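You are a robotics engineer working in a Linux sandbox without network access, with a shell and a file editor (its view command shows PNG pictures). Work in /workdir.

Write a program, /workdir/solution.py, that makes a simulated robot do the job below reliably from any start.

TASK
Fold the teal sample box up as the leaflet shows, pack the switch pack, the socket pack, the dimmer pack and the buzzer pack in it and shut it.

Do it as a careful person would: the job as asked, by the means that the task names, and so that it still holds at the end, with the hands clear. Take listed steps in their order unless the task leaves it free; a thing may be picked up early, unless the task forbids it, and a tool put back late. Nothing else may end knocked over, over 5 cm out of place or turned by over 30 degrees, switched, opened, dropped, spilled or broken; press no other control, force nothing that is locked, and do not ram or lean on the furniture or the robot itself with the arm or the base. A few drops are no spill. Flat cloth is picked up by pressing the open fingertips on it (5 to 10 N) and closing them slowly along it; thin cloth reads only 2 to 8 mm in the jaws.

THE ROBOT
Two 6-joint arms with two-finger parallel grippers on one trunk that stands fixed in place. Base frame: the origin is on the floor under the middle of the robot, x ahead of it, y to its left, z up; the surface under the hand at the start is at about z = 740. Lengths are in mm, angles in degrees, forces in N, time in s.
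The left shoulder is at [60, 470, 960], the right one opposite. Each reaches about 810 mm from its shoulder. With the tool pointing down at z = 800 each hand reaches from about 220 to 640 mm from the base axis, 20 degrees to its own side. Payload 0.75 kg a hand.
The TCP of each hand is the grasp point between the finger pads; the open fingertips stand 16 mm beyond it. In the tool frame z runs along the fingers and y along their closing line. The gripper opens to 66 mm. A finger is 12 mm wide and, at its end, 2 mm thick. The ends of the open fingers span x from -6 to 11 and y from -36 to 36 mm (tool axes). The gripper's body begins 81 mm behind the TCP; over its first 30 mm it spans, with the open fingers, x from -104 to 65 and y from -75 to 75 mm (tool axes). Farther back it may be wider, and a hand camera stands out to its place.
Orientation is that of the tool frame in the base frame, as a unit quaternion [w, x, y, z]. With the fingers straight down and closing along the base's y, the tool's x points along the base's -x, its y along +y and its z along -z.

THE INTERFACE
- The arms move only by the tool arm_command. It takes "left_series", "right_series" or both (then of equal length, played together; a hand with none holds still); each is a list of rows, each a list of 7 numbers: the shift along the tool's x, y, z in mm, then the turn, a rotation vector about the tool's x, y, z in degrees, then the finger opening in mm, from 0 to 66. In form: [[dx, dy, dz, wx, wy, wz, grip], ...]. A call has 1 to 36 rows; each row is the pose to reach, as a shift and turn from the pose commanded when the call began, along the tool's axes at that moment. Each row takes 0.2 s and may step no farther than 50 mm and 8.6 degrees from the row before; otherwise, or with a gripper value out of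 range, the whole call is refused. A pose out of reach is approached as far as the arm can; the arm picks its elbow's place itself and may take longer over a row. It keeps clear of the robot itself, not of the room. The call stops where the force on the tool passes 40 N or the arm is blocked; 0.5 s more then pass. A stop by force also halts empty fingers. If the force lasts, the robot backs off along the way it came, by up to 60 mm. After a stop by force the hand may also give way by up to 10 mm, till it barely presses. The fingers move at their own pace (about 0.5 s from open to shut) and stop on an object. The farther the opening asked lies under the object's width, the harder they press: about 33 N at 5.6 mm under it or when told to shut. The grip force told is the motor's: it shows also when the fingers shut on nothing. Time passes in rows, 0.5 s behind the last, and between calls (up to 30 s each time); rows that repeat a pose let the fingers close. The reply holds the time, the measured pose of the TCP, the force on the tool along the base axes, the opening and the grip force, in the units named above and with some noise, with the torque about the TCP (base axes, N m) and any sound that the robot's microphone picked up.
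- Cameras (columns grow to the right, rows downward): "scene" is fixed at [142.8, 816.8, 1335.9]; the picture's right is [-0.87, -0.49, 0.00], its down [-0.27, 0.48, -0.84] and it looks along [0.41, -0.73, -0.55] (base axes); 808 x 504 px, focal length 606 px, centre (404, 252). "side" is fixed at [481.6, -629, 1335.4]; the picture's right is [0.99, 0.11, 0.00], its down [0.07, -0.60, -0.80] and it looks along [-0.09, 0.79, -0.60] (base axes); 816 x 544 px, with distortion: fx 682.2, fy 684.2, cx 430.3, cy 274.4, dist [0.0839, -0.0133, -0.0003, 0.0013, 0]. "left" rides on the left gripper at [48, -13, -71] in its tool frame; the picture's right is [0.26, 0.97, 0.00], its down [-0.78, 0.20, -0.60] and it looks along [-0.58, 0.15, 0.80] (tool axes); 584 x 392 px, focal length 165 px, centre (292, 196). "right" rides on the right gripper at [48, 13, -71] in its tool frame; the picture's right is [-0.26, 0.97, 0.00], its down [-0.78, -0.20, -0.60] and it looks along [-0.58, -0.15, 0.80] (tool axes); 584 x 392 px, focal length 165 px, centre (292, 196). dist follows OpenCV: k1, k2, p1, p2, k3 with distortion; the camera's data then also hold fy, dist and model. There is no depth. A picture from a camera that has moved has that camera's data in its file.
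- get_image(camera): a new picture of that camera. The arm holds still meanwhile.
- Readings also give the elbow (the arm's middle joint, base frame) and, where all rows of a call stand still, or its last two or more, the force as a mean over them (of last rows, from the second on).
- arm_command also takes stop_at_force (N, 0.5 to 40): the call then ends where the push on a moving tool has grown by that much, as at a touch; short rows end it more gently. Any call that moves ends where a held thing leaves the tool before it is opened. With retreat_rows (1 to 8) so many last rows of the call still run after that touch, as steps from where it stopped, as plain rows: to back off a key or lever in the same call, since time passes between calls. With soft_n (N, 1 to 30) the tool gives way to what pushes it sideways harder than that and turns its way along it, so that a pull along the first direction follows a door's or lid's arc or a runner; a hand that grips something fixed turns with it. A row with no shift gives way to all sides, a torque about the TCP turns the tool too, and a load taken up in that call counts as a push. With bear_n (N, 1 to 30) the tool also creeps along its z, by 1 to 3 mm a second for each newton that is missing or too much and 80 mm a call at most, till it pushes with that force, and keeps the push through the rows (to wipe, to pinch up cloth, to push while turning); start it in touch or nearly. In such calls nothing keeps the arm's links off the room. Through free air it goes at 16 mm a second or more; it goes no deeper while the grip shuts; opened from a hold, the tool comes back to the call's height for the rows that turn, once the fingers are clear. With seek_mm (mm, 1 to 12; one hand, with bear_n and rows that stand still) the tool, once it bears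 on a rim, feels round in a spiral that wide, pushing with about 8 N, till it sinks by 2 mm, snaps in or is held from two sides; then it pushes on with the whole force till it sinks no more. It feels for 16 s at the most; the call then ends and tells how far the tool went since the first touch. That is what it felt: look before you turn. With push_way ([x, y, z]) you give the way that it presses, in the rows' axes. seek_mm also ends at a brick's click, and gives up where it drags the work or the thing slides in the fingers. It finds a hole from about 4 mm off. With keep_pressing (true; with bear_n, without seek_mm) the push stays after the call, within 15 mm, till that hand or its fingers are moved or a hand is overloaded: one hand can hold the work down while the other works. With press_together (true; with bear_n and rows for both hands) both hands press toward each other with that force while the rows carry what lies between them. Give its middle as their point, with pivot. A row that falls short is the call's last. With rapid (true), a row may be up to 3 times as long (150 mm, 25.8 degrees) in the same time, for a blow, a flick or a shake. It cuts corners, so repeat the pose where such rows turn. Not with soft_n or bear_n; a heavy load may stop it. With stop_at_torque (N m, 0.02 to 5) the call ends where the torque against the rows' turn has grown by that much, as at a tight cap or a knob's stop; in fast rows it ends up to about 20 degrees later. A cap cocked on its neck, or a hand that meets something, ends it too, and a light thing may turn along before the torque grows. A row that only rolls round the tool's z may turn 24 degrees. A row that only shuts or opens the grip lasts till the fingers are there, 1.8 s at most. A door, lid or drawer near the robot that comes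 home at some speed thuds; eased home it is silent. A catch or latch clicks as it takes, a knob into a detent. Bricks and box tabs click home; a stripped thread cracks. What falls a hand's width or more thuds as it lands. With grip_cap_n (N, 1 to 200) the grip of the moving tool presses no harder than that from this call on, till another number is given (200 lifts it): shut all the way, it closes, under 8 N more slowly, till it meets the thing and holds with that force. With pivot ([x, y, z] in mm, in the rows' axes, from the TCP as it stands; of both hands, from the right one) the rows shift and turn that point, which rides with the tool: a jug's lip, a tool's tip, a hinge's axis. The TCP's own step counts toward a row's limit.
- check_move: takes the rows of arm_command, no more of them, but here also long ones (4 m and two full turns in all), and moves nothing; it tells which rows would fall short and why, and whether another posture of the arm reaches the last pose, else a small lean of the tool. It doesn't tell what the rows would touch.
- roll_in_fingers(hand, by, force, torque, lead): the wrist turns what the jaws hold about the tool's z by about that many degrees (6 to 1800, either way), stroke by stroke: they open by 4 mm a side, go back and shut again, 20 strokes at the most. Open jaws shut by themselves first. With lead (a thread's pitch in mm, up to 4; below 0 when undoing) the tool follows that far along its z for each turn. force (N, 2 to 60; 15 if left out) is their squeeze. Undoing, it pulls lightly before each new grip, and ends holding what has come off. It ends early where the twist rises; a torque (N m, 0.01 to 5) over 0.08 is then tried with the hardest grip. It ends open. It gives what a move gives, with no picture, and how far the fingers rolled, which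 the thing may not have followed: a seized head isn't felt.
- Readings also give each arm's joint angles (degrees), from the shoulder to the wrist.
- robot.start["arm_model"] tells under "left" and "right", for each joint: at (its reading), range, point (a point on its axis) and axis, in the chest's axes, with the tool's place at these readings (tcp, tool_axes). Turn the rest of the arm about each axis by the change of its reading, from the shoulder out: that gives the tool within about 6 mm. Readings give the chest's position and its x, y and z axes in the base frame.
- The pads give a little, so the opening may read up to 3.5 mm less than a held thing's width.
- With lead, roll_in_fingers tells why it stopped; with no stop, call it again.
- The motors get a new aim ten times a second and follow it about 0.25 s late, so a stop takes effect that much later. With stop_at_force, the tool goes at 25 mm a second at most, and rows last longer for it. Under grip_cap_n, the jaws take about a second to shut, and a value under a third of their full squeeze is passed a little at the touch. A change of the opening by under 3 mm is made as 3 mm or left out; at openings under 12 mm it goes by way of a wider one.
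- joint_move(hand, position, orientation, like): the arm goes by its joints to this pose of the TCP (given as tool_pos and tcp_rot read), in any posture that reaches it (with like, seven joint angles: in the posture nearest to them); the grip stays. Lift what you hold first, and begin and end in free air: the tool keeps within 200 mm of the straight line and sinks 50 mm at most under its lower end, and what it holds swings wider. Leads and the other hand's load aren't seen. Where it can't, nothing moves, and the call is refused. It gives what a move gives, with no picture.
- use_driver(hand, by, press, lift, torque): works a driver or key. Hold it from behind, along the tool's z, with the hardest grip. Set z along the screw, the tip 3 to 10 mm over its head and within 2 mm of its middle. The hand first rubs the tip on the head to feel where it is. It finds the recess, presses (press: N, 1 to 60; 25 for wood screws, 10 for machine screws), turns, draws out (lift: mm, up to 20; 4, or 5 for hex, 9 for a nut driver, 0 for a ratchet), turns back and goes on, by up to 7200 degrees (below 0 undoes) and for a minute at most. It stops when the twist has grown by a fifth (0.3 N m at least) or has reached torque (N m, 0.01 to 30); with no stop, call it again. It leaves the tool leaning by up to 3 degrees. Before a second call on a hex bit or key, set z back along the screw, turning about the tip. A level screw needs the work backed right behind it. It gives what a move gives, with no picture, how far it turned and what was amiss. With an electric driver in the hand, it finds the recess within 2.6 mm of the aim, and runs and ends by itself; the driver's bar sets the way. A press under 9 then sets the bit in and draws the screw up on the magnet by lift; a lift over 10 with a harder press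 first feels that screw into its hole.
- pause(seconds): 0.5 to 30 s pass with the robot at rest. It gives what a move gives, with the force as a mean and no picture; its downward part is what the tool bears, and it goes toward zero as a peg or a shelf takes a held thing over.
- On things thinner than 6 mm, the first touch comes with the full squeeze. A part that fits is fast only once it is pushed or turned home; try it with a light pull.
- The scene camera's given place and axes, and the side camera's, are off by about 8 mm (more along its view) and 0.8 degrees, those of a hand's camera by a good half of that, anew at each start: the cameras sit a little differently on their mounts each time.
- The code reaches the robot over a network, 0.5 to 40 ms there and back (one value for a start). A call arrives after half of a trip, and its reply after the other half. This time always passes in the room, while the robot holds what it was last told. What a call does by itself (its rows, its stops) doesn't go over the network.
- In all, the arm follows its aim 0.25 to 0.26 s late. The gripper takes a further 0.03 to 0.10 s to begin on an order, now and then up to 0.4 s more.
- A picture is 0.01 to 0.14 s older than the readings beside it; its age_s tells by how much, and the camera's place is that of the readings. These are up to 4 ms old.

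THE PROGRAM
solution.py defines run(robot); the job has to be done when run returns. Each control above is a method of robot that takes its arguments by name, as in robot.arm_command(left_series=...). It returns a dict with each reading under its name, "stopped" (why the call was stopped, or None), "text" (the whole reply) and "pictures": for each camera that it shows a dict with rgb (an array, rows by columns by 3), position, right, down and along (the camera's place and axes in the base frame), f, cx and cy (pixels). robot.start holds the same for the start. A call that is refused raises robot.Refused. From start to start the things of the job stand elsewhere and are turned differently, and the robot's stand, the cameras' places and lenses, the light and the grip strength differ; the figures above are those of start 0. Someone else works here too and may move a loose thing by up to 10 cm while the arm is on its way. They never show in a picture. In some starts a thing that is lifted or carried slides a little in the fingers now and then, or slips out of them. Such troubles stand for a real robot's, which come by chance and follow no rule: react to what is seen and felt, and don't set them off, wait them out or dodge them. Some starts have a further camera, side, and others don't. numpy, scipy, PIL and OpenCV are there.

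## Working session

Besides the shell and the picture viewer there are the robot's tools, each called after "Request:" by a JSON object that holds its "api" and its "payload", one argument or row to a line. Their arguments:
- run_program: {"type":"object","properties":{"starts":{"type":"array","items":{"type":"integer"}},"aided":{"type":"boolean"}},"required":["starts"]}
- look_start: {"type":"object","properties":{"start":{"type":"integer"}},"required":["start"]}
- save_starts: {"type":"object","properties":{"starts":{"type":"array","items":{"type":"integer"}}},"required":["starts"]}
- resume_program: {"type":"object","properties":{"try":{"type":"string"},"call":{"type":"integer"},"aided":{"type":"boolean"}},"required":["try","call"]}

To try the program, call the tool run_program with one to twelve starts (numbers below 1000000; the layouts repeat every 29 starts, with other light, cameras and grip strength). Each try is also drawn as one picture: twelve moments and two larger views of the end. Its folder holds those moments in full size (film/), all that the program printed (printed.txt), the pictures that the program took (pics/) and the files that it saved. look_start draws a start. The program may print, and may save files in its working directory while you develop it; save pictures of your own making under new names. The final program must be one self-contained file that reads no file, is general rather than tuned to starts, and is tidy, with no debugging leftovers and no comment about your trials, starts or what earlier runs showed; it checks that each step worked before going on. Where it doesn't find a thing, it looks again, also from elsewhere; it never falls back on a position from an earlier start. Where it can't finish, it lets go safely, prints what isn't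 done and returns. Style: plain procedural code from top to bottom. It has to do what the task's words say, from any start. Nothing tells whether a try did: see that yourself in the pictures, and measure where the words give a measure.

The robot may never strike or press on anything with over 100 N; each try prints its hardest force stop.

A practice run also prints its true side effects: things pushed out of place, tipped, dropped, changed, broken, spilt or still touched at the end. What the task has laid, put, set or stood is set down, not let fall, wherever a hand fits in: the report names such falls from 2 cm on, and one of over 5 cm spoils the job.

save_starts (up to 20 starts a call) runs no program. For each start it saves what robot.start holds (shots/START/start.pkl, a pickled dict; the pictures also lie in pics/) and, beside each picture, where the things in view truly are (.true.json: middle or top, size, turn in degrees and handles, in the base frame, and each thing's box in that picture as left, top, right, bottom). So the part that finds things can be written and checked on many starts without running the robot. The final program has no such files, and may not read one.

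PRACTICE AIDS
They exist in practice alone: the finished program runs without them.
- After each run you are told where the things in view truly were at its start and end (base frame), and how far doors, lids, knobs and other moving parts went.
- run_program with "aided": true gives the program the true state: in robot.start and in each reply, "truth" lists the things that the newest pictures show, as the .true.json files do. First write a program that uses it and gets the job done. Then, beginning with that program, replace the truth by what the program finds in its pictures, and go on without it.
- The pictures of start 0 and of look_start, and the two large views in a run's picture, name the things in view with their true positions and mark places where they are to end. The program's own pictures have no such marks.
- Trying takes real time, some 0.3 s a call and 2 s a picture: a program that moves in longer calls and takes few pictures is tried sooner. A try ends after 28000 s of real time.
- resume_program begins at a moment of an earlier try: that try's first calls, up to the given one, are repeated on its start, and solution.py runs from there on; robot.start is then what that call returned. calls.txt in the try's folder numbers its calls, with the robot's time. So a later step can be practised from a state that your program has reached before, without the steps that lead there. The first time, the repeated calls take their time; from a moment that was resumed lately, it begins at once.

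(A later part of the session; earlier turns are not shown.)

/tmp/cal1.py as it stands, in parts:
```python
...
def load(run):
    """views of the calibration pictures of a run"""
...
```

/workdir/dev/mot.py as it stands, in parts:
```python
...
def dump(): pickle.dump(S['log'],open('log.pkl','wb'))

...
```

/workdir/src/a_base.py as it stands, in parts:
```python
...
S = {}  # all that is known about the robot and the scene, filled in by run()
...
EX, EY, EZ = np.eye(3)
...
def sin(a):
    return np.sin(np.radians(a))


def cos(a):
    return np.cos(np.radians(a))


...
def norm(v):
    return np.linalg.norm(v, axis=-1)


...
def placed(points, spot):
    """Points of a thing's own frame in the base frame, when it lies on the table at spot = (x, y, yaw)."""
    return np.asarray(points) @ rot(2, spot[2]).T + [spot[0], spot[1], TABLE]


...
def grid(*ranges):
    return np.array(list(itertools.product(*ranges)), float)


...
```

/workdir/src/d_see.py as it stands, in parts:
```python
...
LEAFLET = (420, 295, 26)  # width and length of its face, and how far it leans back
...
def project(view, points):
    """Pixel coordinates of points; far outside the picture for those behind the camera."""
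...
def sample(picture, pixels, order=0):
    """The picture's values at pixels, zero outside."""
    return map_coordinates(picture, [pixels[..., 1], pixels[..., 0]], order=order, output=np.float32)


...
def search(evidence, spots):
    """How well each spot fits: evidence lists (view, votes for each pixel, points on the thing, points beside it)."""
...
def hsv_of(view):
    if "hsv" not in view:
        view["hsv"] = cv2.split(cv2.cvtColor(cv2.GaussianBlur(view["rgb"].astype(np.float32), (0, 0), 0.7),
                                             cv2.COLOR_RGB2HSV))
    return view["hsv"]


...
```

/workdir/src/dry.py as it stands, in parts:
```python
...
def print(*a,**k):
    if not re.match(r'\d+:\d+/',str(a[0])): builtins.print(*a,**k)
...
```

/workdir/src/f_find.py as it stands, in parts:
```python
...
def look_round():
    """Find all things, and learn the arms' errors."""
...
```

View /workdir/tmp/a.png

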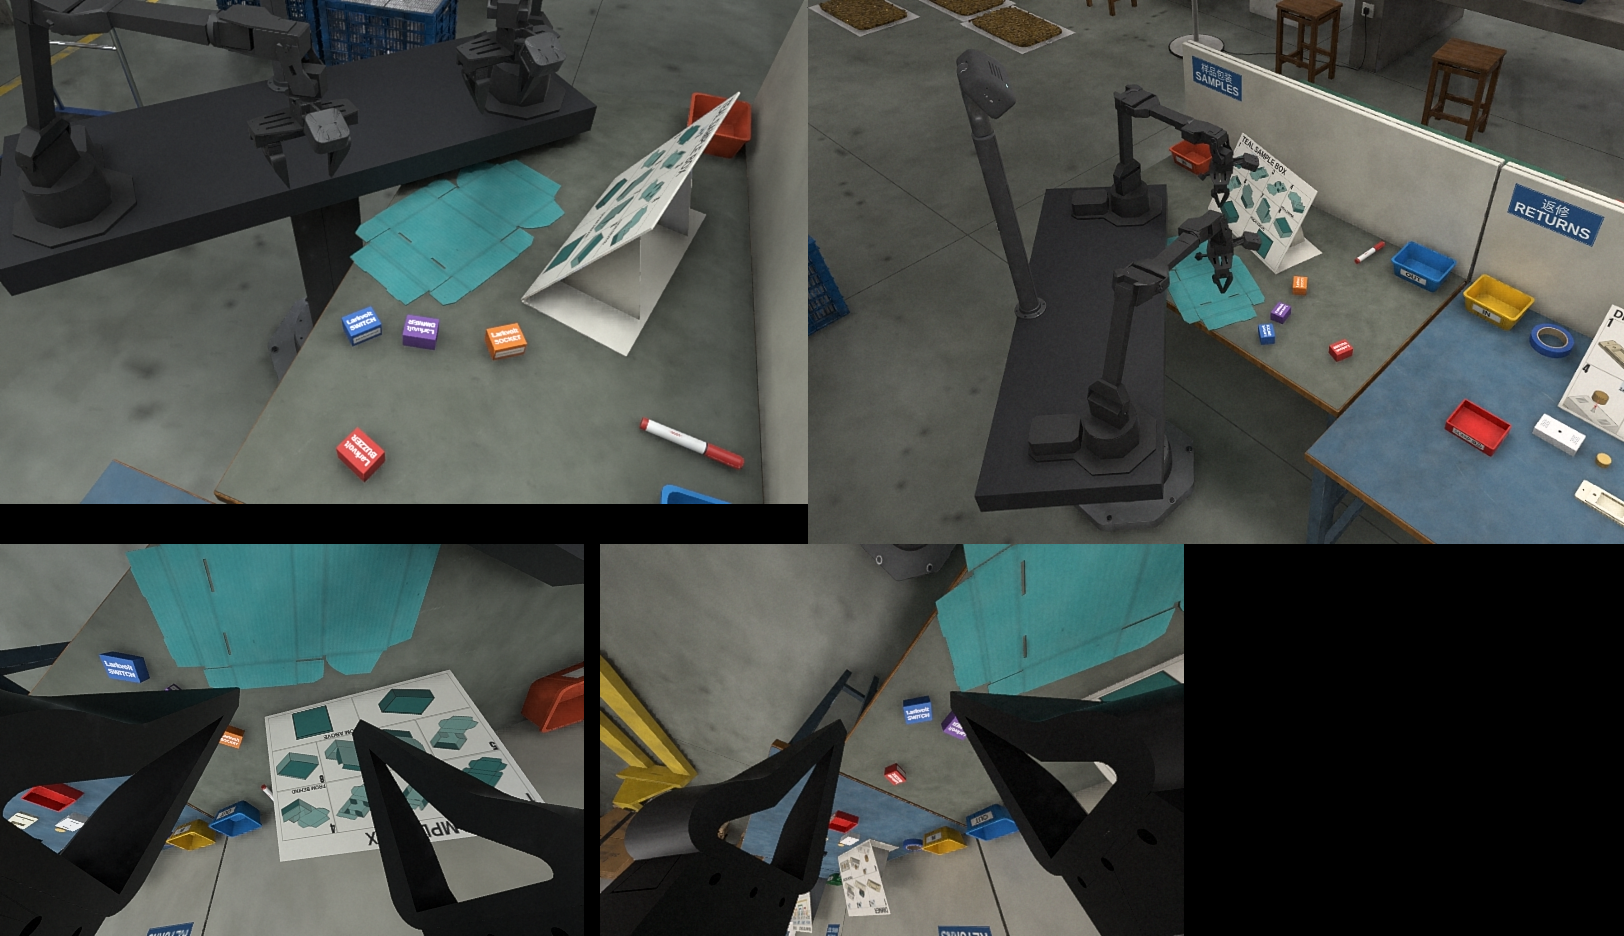

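Request:
{"api": "save_starts", "payload": {
  "starts": [1144,1115,1159,1188,1217,1134,1156,2014,2043,2072,2029,2058,2004,2033,2026,2055]
}}

```text
shots/1144: start.pkl, pics/000_scene.true.json, pics/000_right.true.json, pics/000_left.true.json, pics/000_side.true.json
shots/1115: start.pkl, pics/000_scene.true.json, pics/000_right.true.json, pics/000_left.true.json, pics/000_side.true.json
shots/1159: start.pkl, pics/000_scene.true.json, pics/000_right.true.json, pics/000_left.true.json, pics/000_side.true.json
shots/1188: start.pkl, pics/000_scene.true.json, pics/000_right.true.json, pics/000_left.true.json, pics/000_side.true.json
shots/1217: start.pkl, pics/000_scene.true.json, pics/000_right.true.json, pics/000_left.true.json, pics/000_side.true.json
shots/1134: start.pkl, pics/000_scene.true.json, pics/000_right.true.json, pics/000_left.true.json, pics/000_side.true.json
shots/1156: start.pkl, pics/000_scene.true.json, pics/000_right.true.json, pics/000_left.true.json, pics/000_side.true.json
shots/2014: start.pkl, pics/000_scene.true.json, pics/000_right.true.json, pics/000_left.true.json, pics/000_side.true.json
shots/2043: start.pkl, pics/000_scene.true.json, pics/000_right.true.json, pics/000_left.true.json, pics/000_side.true.json
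shots/2072: start.pkl, pics/000_scene.true.json, pics/000_right.true.json, pics/000_left.true.json, pics/000_side.true.json
shots/2029: start.pkl, pics/000_scene.true.json, pics/000_right.true.json, pics/000_left.true.json, pics/000_side.true.json
shots/2058: start.pkl, pics/000_scene.true.json, pics/000_right.true.json, pics/000_left.true.json, pics/000_side.true.json
shots/2004: start.pkl, pics/000_scene.true.json, pics/000_right.true.json, pics/000_left.true.json, pics/000_side.true.json
shots/2033: start.pkl, pics/000_scene.true.json, pics/000_right.true.json, pics/000_left.true.json, pics/000_side.true.json
shots/2026: start.pkl, pics/000_scene.true.json, pics/000_right.true.json, pics/000_left.true.json, pics/000_side.true.json
shots/2055: start.pkl, pics/000_scene.true.json, pics/000_right.true.json, pics/000_left.true.json, pics/000_side.true.json
```

```bash
cd /workdir/src; sed -n '/^def search/,/^def best_spot/p' d_see.py; sed -n '/^def view_of/,/^def look/p' d_see.py; grep -n "^LEAFLET" *.py; sed -n 15,62p e_plan.py; ls ../shots | tr '\n' ' '
```

```text
def search(evidence, spots):
    """How well each spot fits: evidence lists (view, votes for each pixel, points on the thing, points beside it)."""
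    score = np.zeros(len(spots))
    for view, votes, inside, outside in evidence:
        points = np.r_[inside, outside]
        weights = np.r_[np.full(len(inside), 1 / len(inside)), np.full(len(outside), -1 / len(outside))]
        for k in range(0, len(spots), 1000):
            score[k:k + 1000] += sample(votes, project(view, placed_at_each(points, spots[k:k + 1000]))) @ weights
    return score / len(evidence)


def best_spot(evidence, spots, shift, turn):
def view_of(camera, picture):
    """A picture with its camera's pose, its teal parts and the parts that no hand hides."""
    view = dict(camera=camera, rgb=picture["rgb"], dist=picture.get("dist"), at=np.array(picture["position"], float),
                f=np.array([picture["f"], picture.get("fy", picture["f"])]),
                centre=np.array([picture["cx"], picture["cy"]]) - 0.5,
                axes=frame(picture["along"], np.array(picture["down"], float)))
    clear = np.ones(picture["rgb"].shape[:2], np.uint8)
    if camera in HANDS:
        view["axes"], view["at"] = camera_of(camera)
    elif camera in S["fixed"]:
        view["axes"], view["at"] = S["fixed"][camera]
    for hand in HANDS:
        p, R, opening = measured(hand)
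        if hand == camera:
            for side in (1, -1):
                corners = project(view, p + (FINGER_SHAPE + opening / 2 * EY) * [1, side, 1] @ R.T)
                cv2.fillConvexPoly(clear, hull(corners).astype(np.int32), 0)
            if len(S[hand]["cargo"]):
                cv2.fillConvexPoly(clear, hull(project(view, p + S[hand]["cargo"] @ R.T)).astype(np.int32), 0)
            clear[320:] = 0
        else:
            balls = arm_balls(hand, p, R, opening)
            for ball, radius in zip(balls, RADII):
                depth = (ball - view["at"]) @ view["axes"][:, 2]
                if depth > 40:
                    size = view["f"][0] * radius / depth
                    cv2.circle(clear, project(view, ball).astype(int).tolist(), int(size), 0, -1)
    red, green, blue = cv2.split(cv2.GaussianBlur(picture["rgb"].astype(np.float32), (0, 0), 0.7))
    view["chroma"] = (green + blue) / 2 - red - 1.5 * np.maximum(np.abs(blue - 1.03 * green) - 0.12 * green - 3, 0)
    view["teal"] = view["chroma"] / ((green + blue) / 2 + 8)
    view["light"] = cv2.max(cv2.max(red, green), blue)
    view["clear"] = cv2.erode(clear, np.ones((5, 5), np.uint8), borderValue=0)
    return view


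def told_mount(hand, picture):
    """Where the robot takes a hand's camera to sit, in the tool frame."""
    p, R = forward(hand, S[hand]["read"])
    return (picture["position"] - p) @ R, R.T @ frame(picture["along"], np.array(picture["down"], float))


def look(camera):
d_see.py:6:LEAFLET = (420, 295, 26)  # width and length of its face, and how far it leans back
BOX_GRIPS = pack_grips((0, 180), (0, 10, -10, 18, -18))
STRADDLES = list(itertools.product((1, -1), (0, 22, -22, 44, -44), (0, 10, -10, 20, -20)))
TABLE_GRIPS = (pack_grips((0, 90, 180, 270), (0, 15, -15, 30, -30, 42, -42))
               + pack_grips((0, 72, 90, 108, 180, 252, 270, 288), (50, -50)))
FAR_GRIPS = pack_grips([turn + aside for turn in (0, 90, 180, 270) for aside in (0, 15, -15)], (-57, -64))


def leaflet_distance(points):
    """The distance from the leaflet, whose face leans back."""
    if S["leaflet"] is None:
        return np.full(points.shape[:-1], 999.0)
    width, length, lean = LEAFLET
    own = unplaced(points, S["leaflet"]) @ rot(1, lean)
    return np.max([-own[..., 0], own[..., 0] - 200, np.abs(own[..., 1]) - width / 2, own[..., 2] - length], 0)


def stance_of(name):
    return S["stance"].get(name, (PACK, 0))


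def is_tipped(name):
    return stance_of(name)[0] is not PACK


def pack_distance(points, name):
    size, floor = stance_of(name)
    return cuboid_distance(unplaced(points, S["packs"][name]), (floor + size[2] / 2) * EZ, size / 2)


def room(hand, p, R, opening, packs):
    """How much room a hand has at poses, toward its joints' limits, the trunk, the table, the leaflet and packs."""
    q, stretch, _ = inverse(hand, p, R)
    balls = arm_balls(hand, p, R, opening)
    gap = np.hypot(np.maximum(balls[..., 0] - CHEST[0], 0), np.maximum(balls[..., 2] - CHEST[1], 0))
    gap = np.minimum(gap, leaflet_distance(balls))
    gap[..., 8:] = np.minimum(gap[..., 8:], balls[..., 8:, 2] - TABLE + 8)
    for name in packs:
        gap = np.minimum(gap, pack_distance(balls, name) + ENOUGH)
    joints = 2 * np.minimum(q - JOINT_LOW, JOINT_HIGH - q).min(-1)
    return np.min([(gap - RADII).min(-1), 603 - stretch, stretch - 230, joints, 2 * q[..., 4] - 6], 0), q


def balls_as_read(hand, p, R, opening):
    """The balls of an arm where the robot reads it to be: these are what it keeps apart by itself."""
    return arm_balls(hand, *forward(hand, inverse(hand, p, R)[0] - S[hand]["offset"]), opening)


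def stroke_room(hand, poses, spot, packs):
0 1 10 11 1115 112 1134 1144 115 1156 1159 1188 119 12 1217 13 14 15 16 17 18 19 2 20 2004 2014 2026 2029 2033 2043 2055 2058 2072 21 22 23 24 25 26 27 28 3 32 38 4 42 5 51 52 54 55 57 6 61 67 7 71 8 80 81 83 86 9 90 96 
```

```bash
cd /workdir/src
cat > /tmp/leaf0.py <<'E'
# cache the views that survey hands to find_leaflet
import sys,time,pickle,glob,json,os
exec(''.join(open(f).read()+'\n\n' for f in sorted(glob.glob('/workdir/src/[a-h]_*.py'))))
class R: pass
class Stop(Exception): pass
def find_leaflet(views):
    pickle.dump((S['box'],[{k:v[k] for k in ('camera','dist','at','f','centre','axes')}|dict(clear=v['clear'],rgb=v['rgb']) for v in views]),open(f'/tmp/leafv/{s}.pkl','wb'));raise Stop
os.makedirs('/tmp/leafv',exist_ok=True)
for s in sys.argv[1:]:
    r=R();r.start=pickle.load(open(f'/workdir/shots/{s}/start.pkl','rb'));S.clear();S['robot']=r
    try: look_round()
    except Stop: pass
E
ls ../shots | xargs -n 36 -P 2 env OMP_NUM_THREADS=1 timeout 560 python3 /tmp/leaf0.py; ls /tmp/leafv | wc -l
```

```text
65
```

```bash
cd /workdir/src; cat > /tmp/leaf.py <<'E'
import sys,time,pickle,glob,json,os
exec(''.join(open(f).read()+'\n\n' for f in sorted(glob.glob('/workdir/src/[a-h]_*.py'))))
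np.set_printoptions(precision=2,suppress=True,linewidth=200)
Ls=pickle.load(open('/workdir/tmp/layouts.pkl','rb'))
def load(s):
    S['box'],views=pickle.load(open(f'/tmp/leafv/{s}.pkl','rb'))
    for view in views:
        red, green, blue = cv2.split(cv2.GaussianBlur(view["rgb"].astype(np.float32), (0, 0), 0.7))
        view["chroma"] = (green + blue) / 2 - red - 1.5 * np.maximum(np.abs(blue - 1.03 * green) - 0.12 * green - 3, 0)
        view["teal"] = view["chroma"] / ((green + blue) / 2 + 8)
        view["light"] = cv2.max(cv2.max(red, green), blue)
    return views
if len(sys.argv)>1:
  _b=best_spot
  for s in sys.argv[1:]:
    views=load(s);L=np.array(Ls[int(s)%29][2],float)
    def best_spot(ev,spots,a,b):
        global out
        r=_b(ev,spots,a,b);t=_b(ev,L[None],a/2,b/2);width,length,lean=LEAFLET;up=np.array([sin(lean),0,cos(lean)])
        face=np.array([y*EY+k*up for y,k in grid(np.linspace(-.45,.45,20)*width,np.linspace(20,250,12))])
        teal=lambda sp:np.array([(sample(v['teal']*v['clear'],project(v,placed(face,sp)))>.2).mean() for v in views])
        sc=search(ev,spots);near=(norm((spots-L)[:,:2])<40)&(abs(spots[:,2]-L[2])<10)
        out=f"{s} L{int(s)%29} err {norm((r[0]-L)[:2]):.0f} {r[0][2]-L[2]:.0f} score {r[1]:.2f} true {t[1]:.2f} rank {(sc>sc[near].max()).sum()} far {sc[norm((spots-L)[:,:2])>150].max():.2f} {''.join(v['camera'][:2] for v in views)} {np.array([search([e],t[0][None])[0] for e in ev])} teal {teal(t[0])} / {teal(r[0])}"
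        return r
    t=time.time();find_leaflet(views);print(out,f'{time.time()-t:.1f}s',flush=True)
E
ls ../shots | xargs -n 33 -P 2 env OMP_NUM_THREADS=1 timeout 560 python3 /tmp/leaf.py | sort -k7,7n | cut -c1-170 | head -24
```

```text
26 L26 err 16 1 score 0.29 true 0.30 rank 0 far 0.12 scrilesi [0.36 0.   0.34 0.5 ] teal [0.   0.   0.11 0.17] / [0.   0.   0.11 0.17] 0.6s
1144 L13 err 442 12 score 0.30 true 0.19 rank 9 far 0.28 sclesi [0.11 0.35 0.1 ] teal [0.08 0.16 0.07] / [0.   0.11 0.  ] 0.5s
6 L6 err 2 -0 score 0.30 true 0.31 rank 0 far 0.16 scrilesi [0.41 0.   0.62 0.2 ] teal [0.19 0.   0.24 0.07] / [0.17 0.   0.25 0.06] 0.6s
1115 L13 err 7 -0 score 0.31 true 0.32 rank 0 far 0.16 scrilesi [0.47 0.07 0.67 0.09] teal [0.2  0.01 0.18 0.14] / [0.21 0.01 0.18 0.15] 0.6s
21 L21 err 14 -1 score 0.31 true 0.32 rank 0 far 0.17 scrilesi [0.44 0.   0.33 0.53] teal [0.   0.   0.15 0.22] / [0.   0.   0.15 0.21] 0.6s
32 L3 err 14 -2 score 0.31 true 0.32 rank 0 far 0.16 scrilesi [0.48 0.04 0.46 0.31] teal [0.23 0.02 0.14 0.16] / [0.23 0.02 0.14 0.15] 0.6s
2043 L13 err 20 -1 score 0.33 true 0.34 rank 0 far 0.19 scrilesi [0.18 0.04 0.61 0.51] teal [0.02 0.   0.15 0.23] / [0.03 0.   0.12 0.2 ] 0.6s
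42 L13 err 4 1 score 0.34 true 0.35 rank 0 far 0.17 sclesi [0.32 0.52 0.22] teal [0.04 0.17 0.08] / [0.05 0.16 0.07] 0.5s
15 L15 err 14 -1 score 0.35 true 0.36 rank 0 far 0.14 scrilesi [0.78 0.   0.41 0.25] teal [0.21 0.   0.2  0.06] / [0.23 0.   0.2  0.07] 0.6s
8 L8 err 12 -2 score 0.35 true 0.35 rank 0 far 0.17 scrilesi [0.29 0.15 0.46 0.51] teal [0.12 0.02 0.24 0.3 ] / [0.12 0.02 0.23 0.28] 0.7s
12 L12 err 17 3 score 0.36 true 0.37 rank 0 far 0.14 scrilesi [0.2  0.06 0.54 0.67] teal [0.32 0.   0.17 0.24] / [0.26 0.   0.16 0.26] 0.6s
1217 L28 err 44 -2 score 0.36 true 0.12 rank 2 far 0.14 scrilesi [0.04 0.12 0.13 0.18] teal [0.02 0.04 0.18 0.16] / [0.08 0.04 0.24 0.21] 0.6s
2 L2 err 13 2 score 0.36 true 0.41 rank 0 far 0.17 scrilesi [0.6  0.15 0.4  0.48] teal [0.26 0.01 0.26 0.17] / [0.26 0.01 0.28 0.11] 0.6s
28 L28 err 19 -5 score 0.36 true 0.30 rank 0 far 0.12 scrilesi [0.35 0.15 0.33 0.35] teal [0.04 0.05 0.25 0.24] / [0.05 0.05 0.26 0.26] 0.6s
71 L13 err 10 -0 score 0.36 true 0.38 rank 0 far 0.18 scrilesi [0.42 0.14 0.68 0.28] teal [0.08 0.01 0.16 0.17] / [0.08 0.01 0.16 0.17] 0.6s
9 L9 err 10 -0 score 0.37 true 0.37 rank 0 far 0.14 scrilesi [0.68 0.11 0.44 0.24] teal [0.2  0.02 0.15 0.  ] / [0.2  0.02 0.16 0.  ] 0.6s
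7 L7 err 14 3 score 0.38 true 0.39 rank 0 far 0.18 scrilesi [0.73 0.15 0.4  0.26] teal [0.22 0.01 0.19 0.29] / [0.21 0.01 0.2  0.31] 0.6s
81 L23 err 15 0 score 0.38 true 0.38 rank 0 far 0.15 scrilesi [0.53 0.   0.44 0.55] teal [0.31 0.   0.24 0.2 ] / [0.29 0.   0.23 0.21] 0.6s
10 L10 err 8 1 score 0.39 true 0.40 rank 0 far 0.18 scrilesi [0.52 0.12 0.41 0.53] teal [0.19 0.03 0.25 0.19] / [0.17 0.03 0.25 0.18] 0.6s
1159 L28 err 28 -5 score 0.39 true 0.32 rank 0 far 0.21 rile [0.08 0.56] teal [0.02 0.25] / [0.01 0.24] 0.3s
17 L17 err 13 0 score 0.39 true 0.39 rank 0 far 0.15 scrilesi [0.69 0.14 0.39 0.35] teal [0.22 0.01 0.12 0.15] / [0.21 0.02 0.12 0.15] 0.6s
13 L13 err 11 -1 score 0.41 true 0.37 rank 0 far 0.19 sclesi [0.24 0.59 0.27] teal [0.07 0.18 0.16] / [0.08 0.18 0.15] 0.5s
2026 L25 err 18 -3 score 0.41 true 0.40 rank 0 far 0.18 scrilesi [0.44 0.12 0.6  0.43] teal [0.14 0.   0.12 0.21] / [0.14 0.   0.11 0.2 ] 0.6s
22 L22 err 6 -1 score 0.41 true 0.41 rank 0 far 0.15 scrilesi [0.51 0.   0.61 0.52] teal [0.23 0.   0.32 0.16] / [0.23 0.   0.32 0.15] 0.6s
```

```bash
cd /workdir/src; cat > /tmp/leaf2.py <<'E'
import sys
A=sys.argv[1:];sys.argv=sys.argv[:1]
exec(open('/tmp/leaf.py').read())
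def fl(views,thr,wt,rad):
    width, length, lean = LEAFLET
    up = np.array([sin(lean), 0, cos(lean)])
    inside, outside, face = (np.array([y * EY + s * up for y, s in points]) for points in (
        np.r_[grid(np.linspace(-.47, .47, 16) * width, (8, 18, length - 10)),
              grid((8 - width / 2, width / 2 - 8), np.linspace(20, length - 20, 12))],
        np.r_[grid(np.linspace(-.47, .47, 16) * width, (-14, length + 14)),
              grid((-14 - width / 2, width / 2 + 14), np.linspace(20, length - 20, 8))],
        grid(np.linspace(-.4,.4,6)*width,np.linspace(.15,.7,4)*length)))
    evidence = []
    for view in views:
        table = np.median(sample(view["light"], project(view, placed(grid((-150, 150), range(-100, 200, 25), [0]), S["box"]))))
        white = ((hsv_of(view)[1] < 0.25) & (view["light"] > thr * max(table, 80))).astype(np.float32)* view["clear"]
        evidence.append((view, white , inside, outside))
        if wt:
            teal=(view['teal']>.2).astype(np.float32)*view['clear']
            drawn=np.minimum(np.minimum(cv2.blur(teal,(rad,rad)),cv2.blur(white,(rad,rad))),.2)*wt
            evidence.append((view,drawn,face,outside))
    spots=grid(range(300, 900, 20), range(-100, 600, 25), range(-30, 76, 7))
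    spot, score = best_spot(evidence, spots, 20, 6)
    far=best_spot(evidence,spots[norm((spots-L)[:,:2])>150],20,6)
    k=len(evidence)/len(views)
    return norm((spot-L)[:2]),score*k,(far[1] if norm((far[0]-L)[:2])>120 else 0)*k
thr,wt,rad=map(float,A);rad=int(rad);out=[]
for s in '26 1144 6 1115 21 32 2043 42 15 8 12 1217 2 28 71 1159 13 2026 1188 1134 1156 2014 2072 2029'.split():
    L=np.array(Ls[int(s)%29][2],float);e,sc,far=fl(load(s),thr,wt,rad);out.append((round(sc-far,2),s,round(e),round(sc,2)))
print(A,'mean err',np.mean([min(o[2],60) for o in out]).round(1),'max',max(o[2] for o in out),'min score',min(o[3] for o in out),[(float(a),b,c,float(d)) for a,b,c,d in sorted(out)[:4]])
E
printf '%s\n' "1.35 0 0" "1.2 0 0" "1.35 2.5 21" "1.2 2.5 21" "1.2 2.5 31" "1.1 2.5 21" | xargs -L1 -P 2 env OMP_NUM_THREADS=1 timeout 280 python3 /tmp/leaf2.py
```

```text
['1.35', '0', '0'] mean err 17.2 max 442 min score 0.29 [(0.0, '1144', 442, 0.3), (0.1, '21', 14, 0.31), (0.1, '6', 2, 0.3), (0.11, '1115', 7, 0.31)]
['1.2', '0', '0'] mean err 23.9 max 438 min score 0.21 [(0.0, '1115', 291, 0.23), (0.0, '1144', 435, 0.29), (0.0, '13', 438, 0.25), (0.01, '42', 90, 0.21)]
['1.35', '2.5', '21'] mean err 16.8 max 43 min score 0.31 [(0.14, '21', 14, 0.39), (0.14, '26', 16, 0.31), (0.17, '6', 8, 0.44), (0.18, '1159', 26, 0.44)]
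['1.2', '2.5', '21'] mean err 17.5 max 39 min score 0.3 [(0.1, '26', 16, 0.3), (0.11, '13', 13, 0.41), (0.13, '2043', 25, 0.38), (0.13, '42', 7, 0.37)]
['1.2', '2.5', '31'] mean err 16.6 max 39 min score 0.33 [(0.13, '1144', 24, 0.48), (0.13, '71', 3, 0.41), (0.14, '1115', 4, 0.42), (0.14, '2043', 12, 0.39)]
['1.1', '2.5', '21'] mean err 22.0 max 430 min score 0.26 [(0.0, '1144', 430, 0.3), (0.0, '42', 174, 0.27), (0.01, '13', 79, 0.31), (0.05, '26', 16, 0.26)]
```

```bash
cd /workdir/src; cat /tmp/lid.py; python3 /tmp/lid.py | tail -45 | cut -c1-200; grep -n "tuck_flap\|swing_lid" ../runs/082_start1188/log.txt | head -16 | cut -c1-150;  grep -n "tuck_flap\|swing_lid" ../runs/082_start1159/log.txt | head -16 | cut -c1-150
```

```text
import glob,re,sys
for f in sorted(glob.glob('/workdir/runs/0[6-9]*/log.txt')):
    if f.split('/')[-2]<'066': continue
    L=open(f).read().split('\n');A={};rows=[];cur=None;tb=None;est=None;side=None
    for l in L:
        m=re.search(r' at ([-\d.]+) ([-\d.]+) ([-\d.]+) n',l)
        if m: est=[float(x) for x in m.groups()]
        m=re.search(r"plan_for lid \('(\w)\w+', \(([^)]*)\), \(([^)]*)\)",l)
        if m: side=m[1]+m[2].replace(' ','')+'|'+m[3].replace(' ','')
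        if '|' in l:
            t=l.split('|')[1]
            for k,v in re.findall(r'([A-Z]+)=(-?\d+)',t): A[k]=int(v)
            m=re.match(r' (-?\d+) (-?\d+) y(-?\d+)',t)
            if m: tb=[int(x) for x in m.groups()]
            if 'get_behind_lid' in l and ' +[' in l and (cur is None or len(cur)>1): cur=[f"{side} FL{A.get('FL')}"];rows.append(cur)
            if 'tuck_flap' in l and cur is not None:
                cur.append((A.get('BW'),A.get('LID'),A.get('FL'),re.search(r'-\[-?\d+ (-?\d+) (-?\d+)\]',l).groups(),re.search(r' F(\d+)',l)[1],round(tb[1]-est[1])))
    if rows:
        c=rows[0]
        if len(c)>6: print(f.split('/')[-2].replace('start',''),len(rows),c[0],'pre',c[3][:3],'push',c[4][:3],','.join(c[4][3]),'F'+c[4][4],'dy',c[3][5],c[4][5],'| end',c[-3][:3])
068_1035 1 l1,0|1,-90 FL62 pre (90, 65, 62) push (86, 71, 108) -53,81 F22 dy 1 1 | end (88, 77, 111)
071_1023 1 l1,0|1,-90 FL62 pre (90, 66, 62) push (88, 70, 106) -52,79 F22 dy 0 0 | end (86, 80, 104)
071_1028 1 l1,0|1,-90 FL60 pre (90, 60, 60) push (86, 69, 105) -54,80 F18 dy -1 -1 | end (89, 74, 111)
071_1036 1 l1,0|1,-90 FL60 pre (90, 64, 60) push (90, 66, 108) -52,80 F18 dy 0 0 | end (87, 79, 102)
071_1037 1 l1,0|-1,-75 FL66 pre (90, 62, 66) push (86, 68, 114) -49,80 F17 dy -1 -1 | end (87, 76, 109)
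071_1038 1 l1,0|1,-90 FL63 pre (90, 62, 63) push (86, 69, 106) -52,82 F20 dy 0 0 | end (86, 80, 106)
071_1039 1 l1,0|1,-75 FL60 pre (90, 62, 60) push (88, 65, 113) -49,80 F17 dy 2 2 | end (87, 76, 104)
071_1041 1 l1,0|1,-90 FL62 pre (90, 62, 62) push (87, 68, 113) -49,80 F17 dy 5 5 | end (86, 77, 108)
071_1042 1 l1,0|1,-120 FL61 pre (90, 63, 61) push (85, 72, 92) -55,82 F26 dy 3 3 | end (86, 79, 98)
071_1043 1 l1,-30|1,-90 FL62 pre (90, 66, 62) push (87, 71, 109) -50,79 F17 dy 0 0 | end (87, 80, 102)
071_1047 1 l1,0|1,-90 FL62 pre (90, 62, 62) push (89, 65, 62) -53,82 F15 dy -6 -6 | end (89, 76, 62)
071_73 2 l1,0|1,-90 FL60 pre (90, 57, 60) push (89, 60, 125) -51,79 F20 dy -8 -8 | end (90, 64, 118)
074_1044 1 l1,0|1,-90 FL60 pre (90, 63, 60) push (90, 63, 111) -52,80 F19 dy 1 1 | end (89, 75, 108)
074_1045 1 l1,0|1,-120 FL58 pre (90, 60, 58) push (88, 64, 112) -54,81 F28 dy -3 -3 | end (89, 73, 112)
074_1046 1 l1,0|1,-90 FL62 pre (90, 63, 62) push (85, 71, 109) -52,79 F22 dy 3 3 | end (87, 79, 109)
074_1049 1 l1,0|1,-90 FL62 pre (90, 65, 62) push (85, 73, 108) -53,80 F19 dy 0 0 | end (87, 79, 112)
074_1050 1 l1,0|1,-105 FL58 pre (90, 62, 58) push (86, 69, 101) -55,80 F29 dy 1 1 | end (86, 80, 101)
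074_1051 1 l1,0|1,-90 FL61 pre (90, 61, 61) push (85, 70, 108) -51,79 F18 dy 1 1 | end (86, 78, 106)
074_1052 1 l1,0|1,-90 FL61 pre (90, 66, 61) push (88, 70, 104) -52,80 F23 dy 1 1 | end (87, 80, 106)
074_1053 1 l1,0|1,-105 FL60 pre (90, 62, 60) push (85, 71, 97) -55,83 F31 dy -2 -2 | end (86, 79, 104)
074_1054 1 l1,0|1,-90 FL61 pre (90, 62, 61) push (90, 63, 111) -52,80 F23 dy 0 0 | end (90, 74, 111)
074_1055 1 l1,0|1,-90 FL59 pre (90, 62, 59) push (90, 64, 109) -52,82 F19 dy -1 -1 | end (88, 77, 105)
075_1056 1 l1,0|1,-105 FL59 pre (90, 62, 59) push (86, 69, 100) -54,80 F29 dy 0 0 | end (86, 79, 101)
075_1057 1 l1,0|1,-90 FL63 pre (90, 63, 63) push (87, 69, 107) -55,81 F18 dy -1 0 | end (88, 76, 111)
075_1058 1 l1,0|1,-105 FL62 pre (90, 65, 62) push (87, 70, 100) -56,78 F26 dy 3 3 | end (86, 82, 103)
075_1059 1 l1,0|1,-120 FL56 pre (90, 63, 56) push (85, 72, 97) -55,82 F27 dy -2 -3 | end (86, 80, 99)
075_1060 1 l1,0|1,-90 FL64 pre (90, 63, 64) push (90, 63, 114) -51,79 F20 dy 2 2 | end (90, 75, 112)
075_1061 3 l1,0|1,-75 FL64 pre (90, 60, 64) push (88, 64, 118) -50,81 F20 dy -7 -7 | end (86, 74, 112)
075_1062 1 l1,0|1,-105 FL61 pre (90, 63, 61) push (87, 69, 104) -55,81 F26 dy 1 1 | end (86, 79, 103)
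075_1063 1 l1,0|1,-105 FL66 pre (90, 64, 66) push (90, 65, 102) -54,82 F28 dy 4 4 | end (90, 76, 103)
075_1064 1 l1,0|1,-120 FL63 pre (90, 63, 63) push (85, 70, 96) -56,84 F28 dy 0 0 | end (85, 79, 98)
075_1065 1 l1,0|1,-90 FL60 pre (90, 61, 60) push (90, 64, 113) -51,81 F20 dy 1 1 | end (88, 74, 110)
075_1077 1 l1,0|-1,-90 FL62 pre (90, 61, 62) push (89, 64, 112) -52,80 F16 dy -4 -4 | end (89, 74, 110)
075_1098 1 l1,-30|1,-90 FL60 pre (90, 62, 60) push (90, 64, 112) -51,79 F17 dy 2 2 | end (90, 73, 110)
082_1134 1 l1,-30|1,-90 FL60 pre (90, 69, 60) push (86, 76, 86) -55,82 F27 dy -4 -4 | end (87, 83, 106)
082_1139 1 l1,0|1,-90 FL64 pre (90, 63, 64) push (90, 63, 114) -50,79 F19 dy 0 0 | end (90, 73, 111)
082_1140 1 l1,0|1,-105 FL61 pre (90, 61, 61) push (85, 70, 104) -54,83 F29 dy -4 -4 | end (86, 77, 108)
082_1144 1 l1,0|1,-90 FL63 pre (90, 60, 63) push (89, 63, 122) -51,80 F18 dy -2 -2 | end (89, 73, 117)
082_1154 1 l1,0|1,-105 FL62 pre (90, 63, 62) push (85, 71, 102) -54,81 F25 dy 1 1 | end (86, 80, 105)
082_1156 1 l1,-30|1,-90 FL64 pre (90, 64, 64) push (90, 66, 110) -51,81 F16 dy 3 3 | end (90, 76, 109)
082_1159 1 l1,-30|1,-75 FL60 pre (90, 65, 60) push (89, 68, 105) -51,80 F16 dy 2 2 | end (87, 81, 98)
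082_1186 1 l1,0|1,-105 FL62 pre (90, 62, 62) push (89, 66, 106) -53,81 F24 dy 3 3 | end (90, 74, 110)
082_1188 11 l1,0|1,-90 FL66 pre (90, 68, 66) push (86, 76, 84) -54,82 F25 dy 3 6 | end (86, 76, 82)
082_1215 1 l1,0|1,-105 FL60 pre (90, 65, 60) push (87, 70, 96) -54,82 F17 dy 4 4 | end (86, 82, 93)
082_1217 1 l1,-30|1,-60 FL63 pre (90, 65, 63) push (87, 71, 106) -50,80 F17 dy 2 2 | end (87, 81, 95)
1284:956 t1423 swing_lid:2495 l +[-0 76 50] -[0 22 88] e1.2 w66.1 F7 | 339 48 y-1 z1 t0 LB=90 RB=90 BW=90 LID=54 soc:300 85 758 y178 t0 dim:372 87 758
1285:957 t1424 swing_lid:2497 l +[-0 75 42] -[-0 22 81] e2.6 w66.1 F7 | LID=60 buz:371 31 758 y179 t0 
1286:958 t1426 tuck_flap:2505 r +[11 -112 124] -[-15 -112 124] e3.7 w25.6 F9 |  
1287:959 t1427 tuck_flap:2506 l +[-0 71 36] -[-0 22 73] e1.6 w61.0 F6 | LID=68 
1288:960 t1428 tuck_flap:2507 r +[13 -95 118] -[-12 -94 118] e3.7 w25.6 F12 |  
1290:962 t1431 tuck_flap:2509 r +[16 -54 82] -[-7 -54 82] e7.1 w23.6 F25 | 343 51 y0 z1 t0 BW=86 LID=76 FL=84 swi:303 33 758 y2 t0 soc:302 87 758 y179
1291:963 t1432 tuck_flap:2511 r +[17 -53 82] -[-7 -53 82] e10.9 w24.1 F23 |  
1292:964 t1432 tuck_flap:2512 l +[3 76 38] -[4 26 71] e5.6 w59.4 F29 | soc:303 87 758 y179 t0 
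1293:965 t1433 tuck_flap:2511 r +[18 -53 82] -[-7 -53 82] e16.8 w24.7 F29 |  
1294:966 t1434 tuck_flap:2512 l +[4 76 41] -[4 26 71] e7.3 w58.1 F35 | FW=89 
1295:967 t1435 tuck_flap:2511 r +[17 -54 82] -[-7 -54 81] e19.1 w23.9 F30 | FL=84 
1296:968 t1436 tuck_flap:2512 l +[6 79 44] -[5 25 72] e0.0 w60.8 F3 | 344 51 y0 z1 t0 FL=82 swi:304 33 758 y2 t0 soc:303 88 758 y179 t0 dim:376 91 758
1297:969 t1438 tuck_flap:2513 r +[12 -128 118] -[-10 -128 118] e8.3 w22.9 F16 | 344 52 y0 z1 t0 FL=67 
1298:970 t1439 tuck_flap:2514 l +[6 70 47] -[7 10 62] e11.6 w61.4 F18 | 344 48 y0 z1 t0 BW=90 LID=83 FL=54 swi:304 29 758 y2 t0 soc:303 84 758 y179 t0
1319:982 t1467 swing_lid:2495 l +[2 76 50] -[2 22 87] e1.8 w65.7 F14 | RB=89 BW=85 LID=64 soc:304 86 758 y179 t0 dim:376 89 758 y-1 t0 
1320:983 t1468 swing_lid:2497 l +[2 76 42] -[2 23 80] e2.2 w65.7 F7 | LID=70 
1080:808 t1310 swing_lid:2495 l +[-29 75 52] -[-29 21 90] e3.7 w66.0 F9 | LB=90 BW=90 LID=53 buz:363 -37 758 y-15 t0 
1081:809 t1310 swing_lid:2497 l +[-30 76 43] -[-30 23 82] e2.8 w66.0 F9 | LID=59 
1082:810 t1312 tuck_flap:2505 r +[1 -114 124] -[1 -114 124] e1.8 w0.0 F10 | RB=90 
1083:811 t1314 tuck_flap:2506 l +[-30 71 39] -[-30 24 75] e1.3 w59.4 F8 | LID=65 
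1084:812 t1314 tuck_flap:2507 r +[-1 -96 118] -[-1 -96 118] e2.8 w0.0 F12 |  
1086:814 t1317 tuck_flap:2509 r +[2 -51 80] -[2 -51 80] e4.1 w0.0 F16 | BW=89 LID=68 FL=105 
1087:815 t1318 tuck_flap:2511 r +[1 -51 71] -[1 -51 71] e2.8 w0.0 F5 | FL=106 
1088:816 t1318 tuck_flap:2512 l +[-30 73 37] -[-29 24 69] e2.6 w59.4 F19 | BW=87 LID=76 FL=103 
1089:817 t1319 tuck_flap:2511 r +[0 -54 64] -[0 -54 64] e2.9 w0.0 F5 | FL=101 soc:310 33 758 y166 t0 
1090:818 t1320 tuck_flap:2512 l +[-29 73 38] -[-29 22 67] e2.4 w59.4 F16 | LID=78 
1091:819 t1320 tuck_flap:2511 r +[1 -55 60] -[1 -55 60] e2.9 w0.0 F5 | FL=99 
1092:820 t1321 tuck_flap:2512 l +[-29 73 38] -[-29 20 65] e2.3 w59.4 F18 | LID=81 FL=98 
1093:821 t1323 tuck_flap:2513 r +[-1 -130 107] -[-1 -130 107] e3.2 w0.0 F14 | 333 -12 y-14 z1 t0 FL=94 swi:378 12 758 y-14 t0 soc:309 32 758 y166 t0 d
1094:822 t1324 tuck_flap:2514 l +[-29 71 40] -[-29 13 54] e2.7 w59.1 F15 | BW=90 LID=90 FL=90 
```

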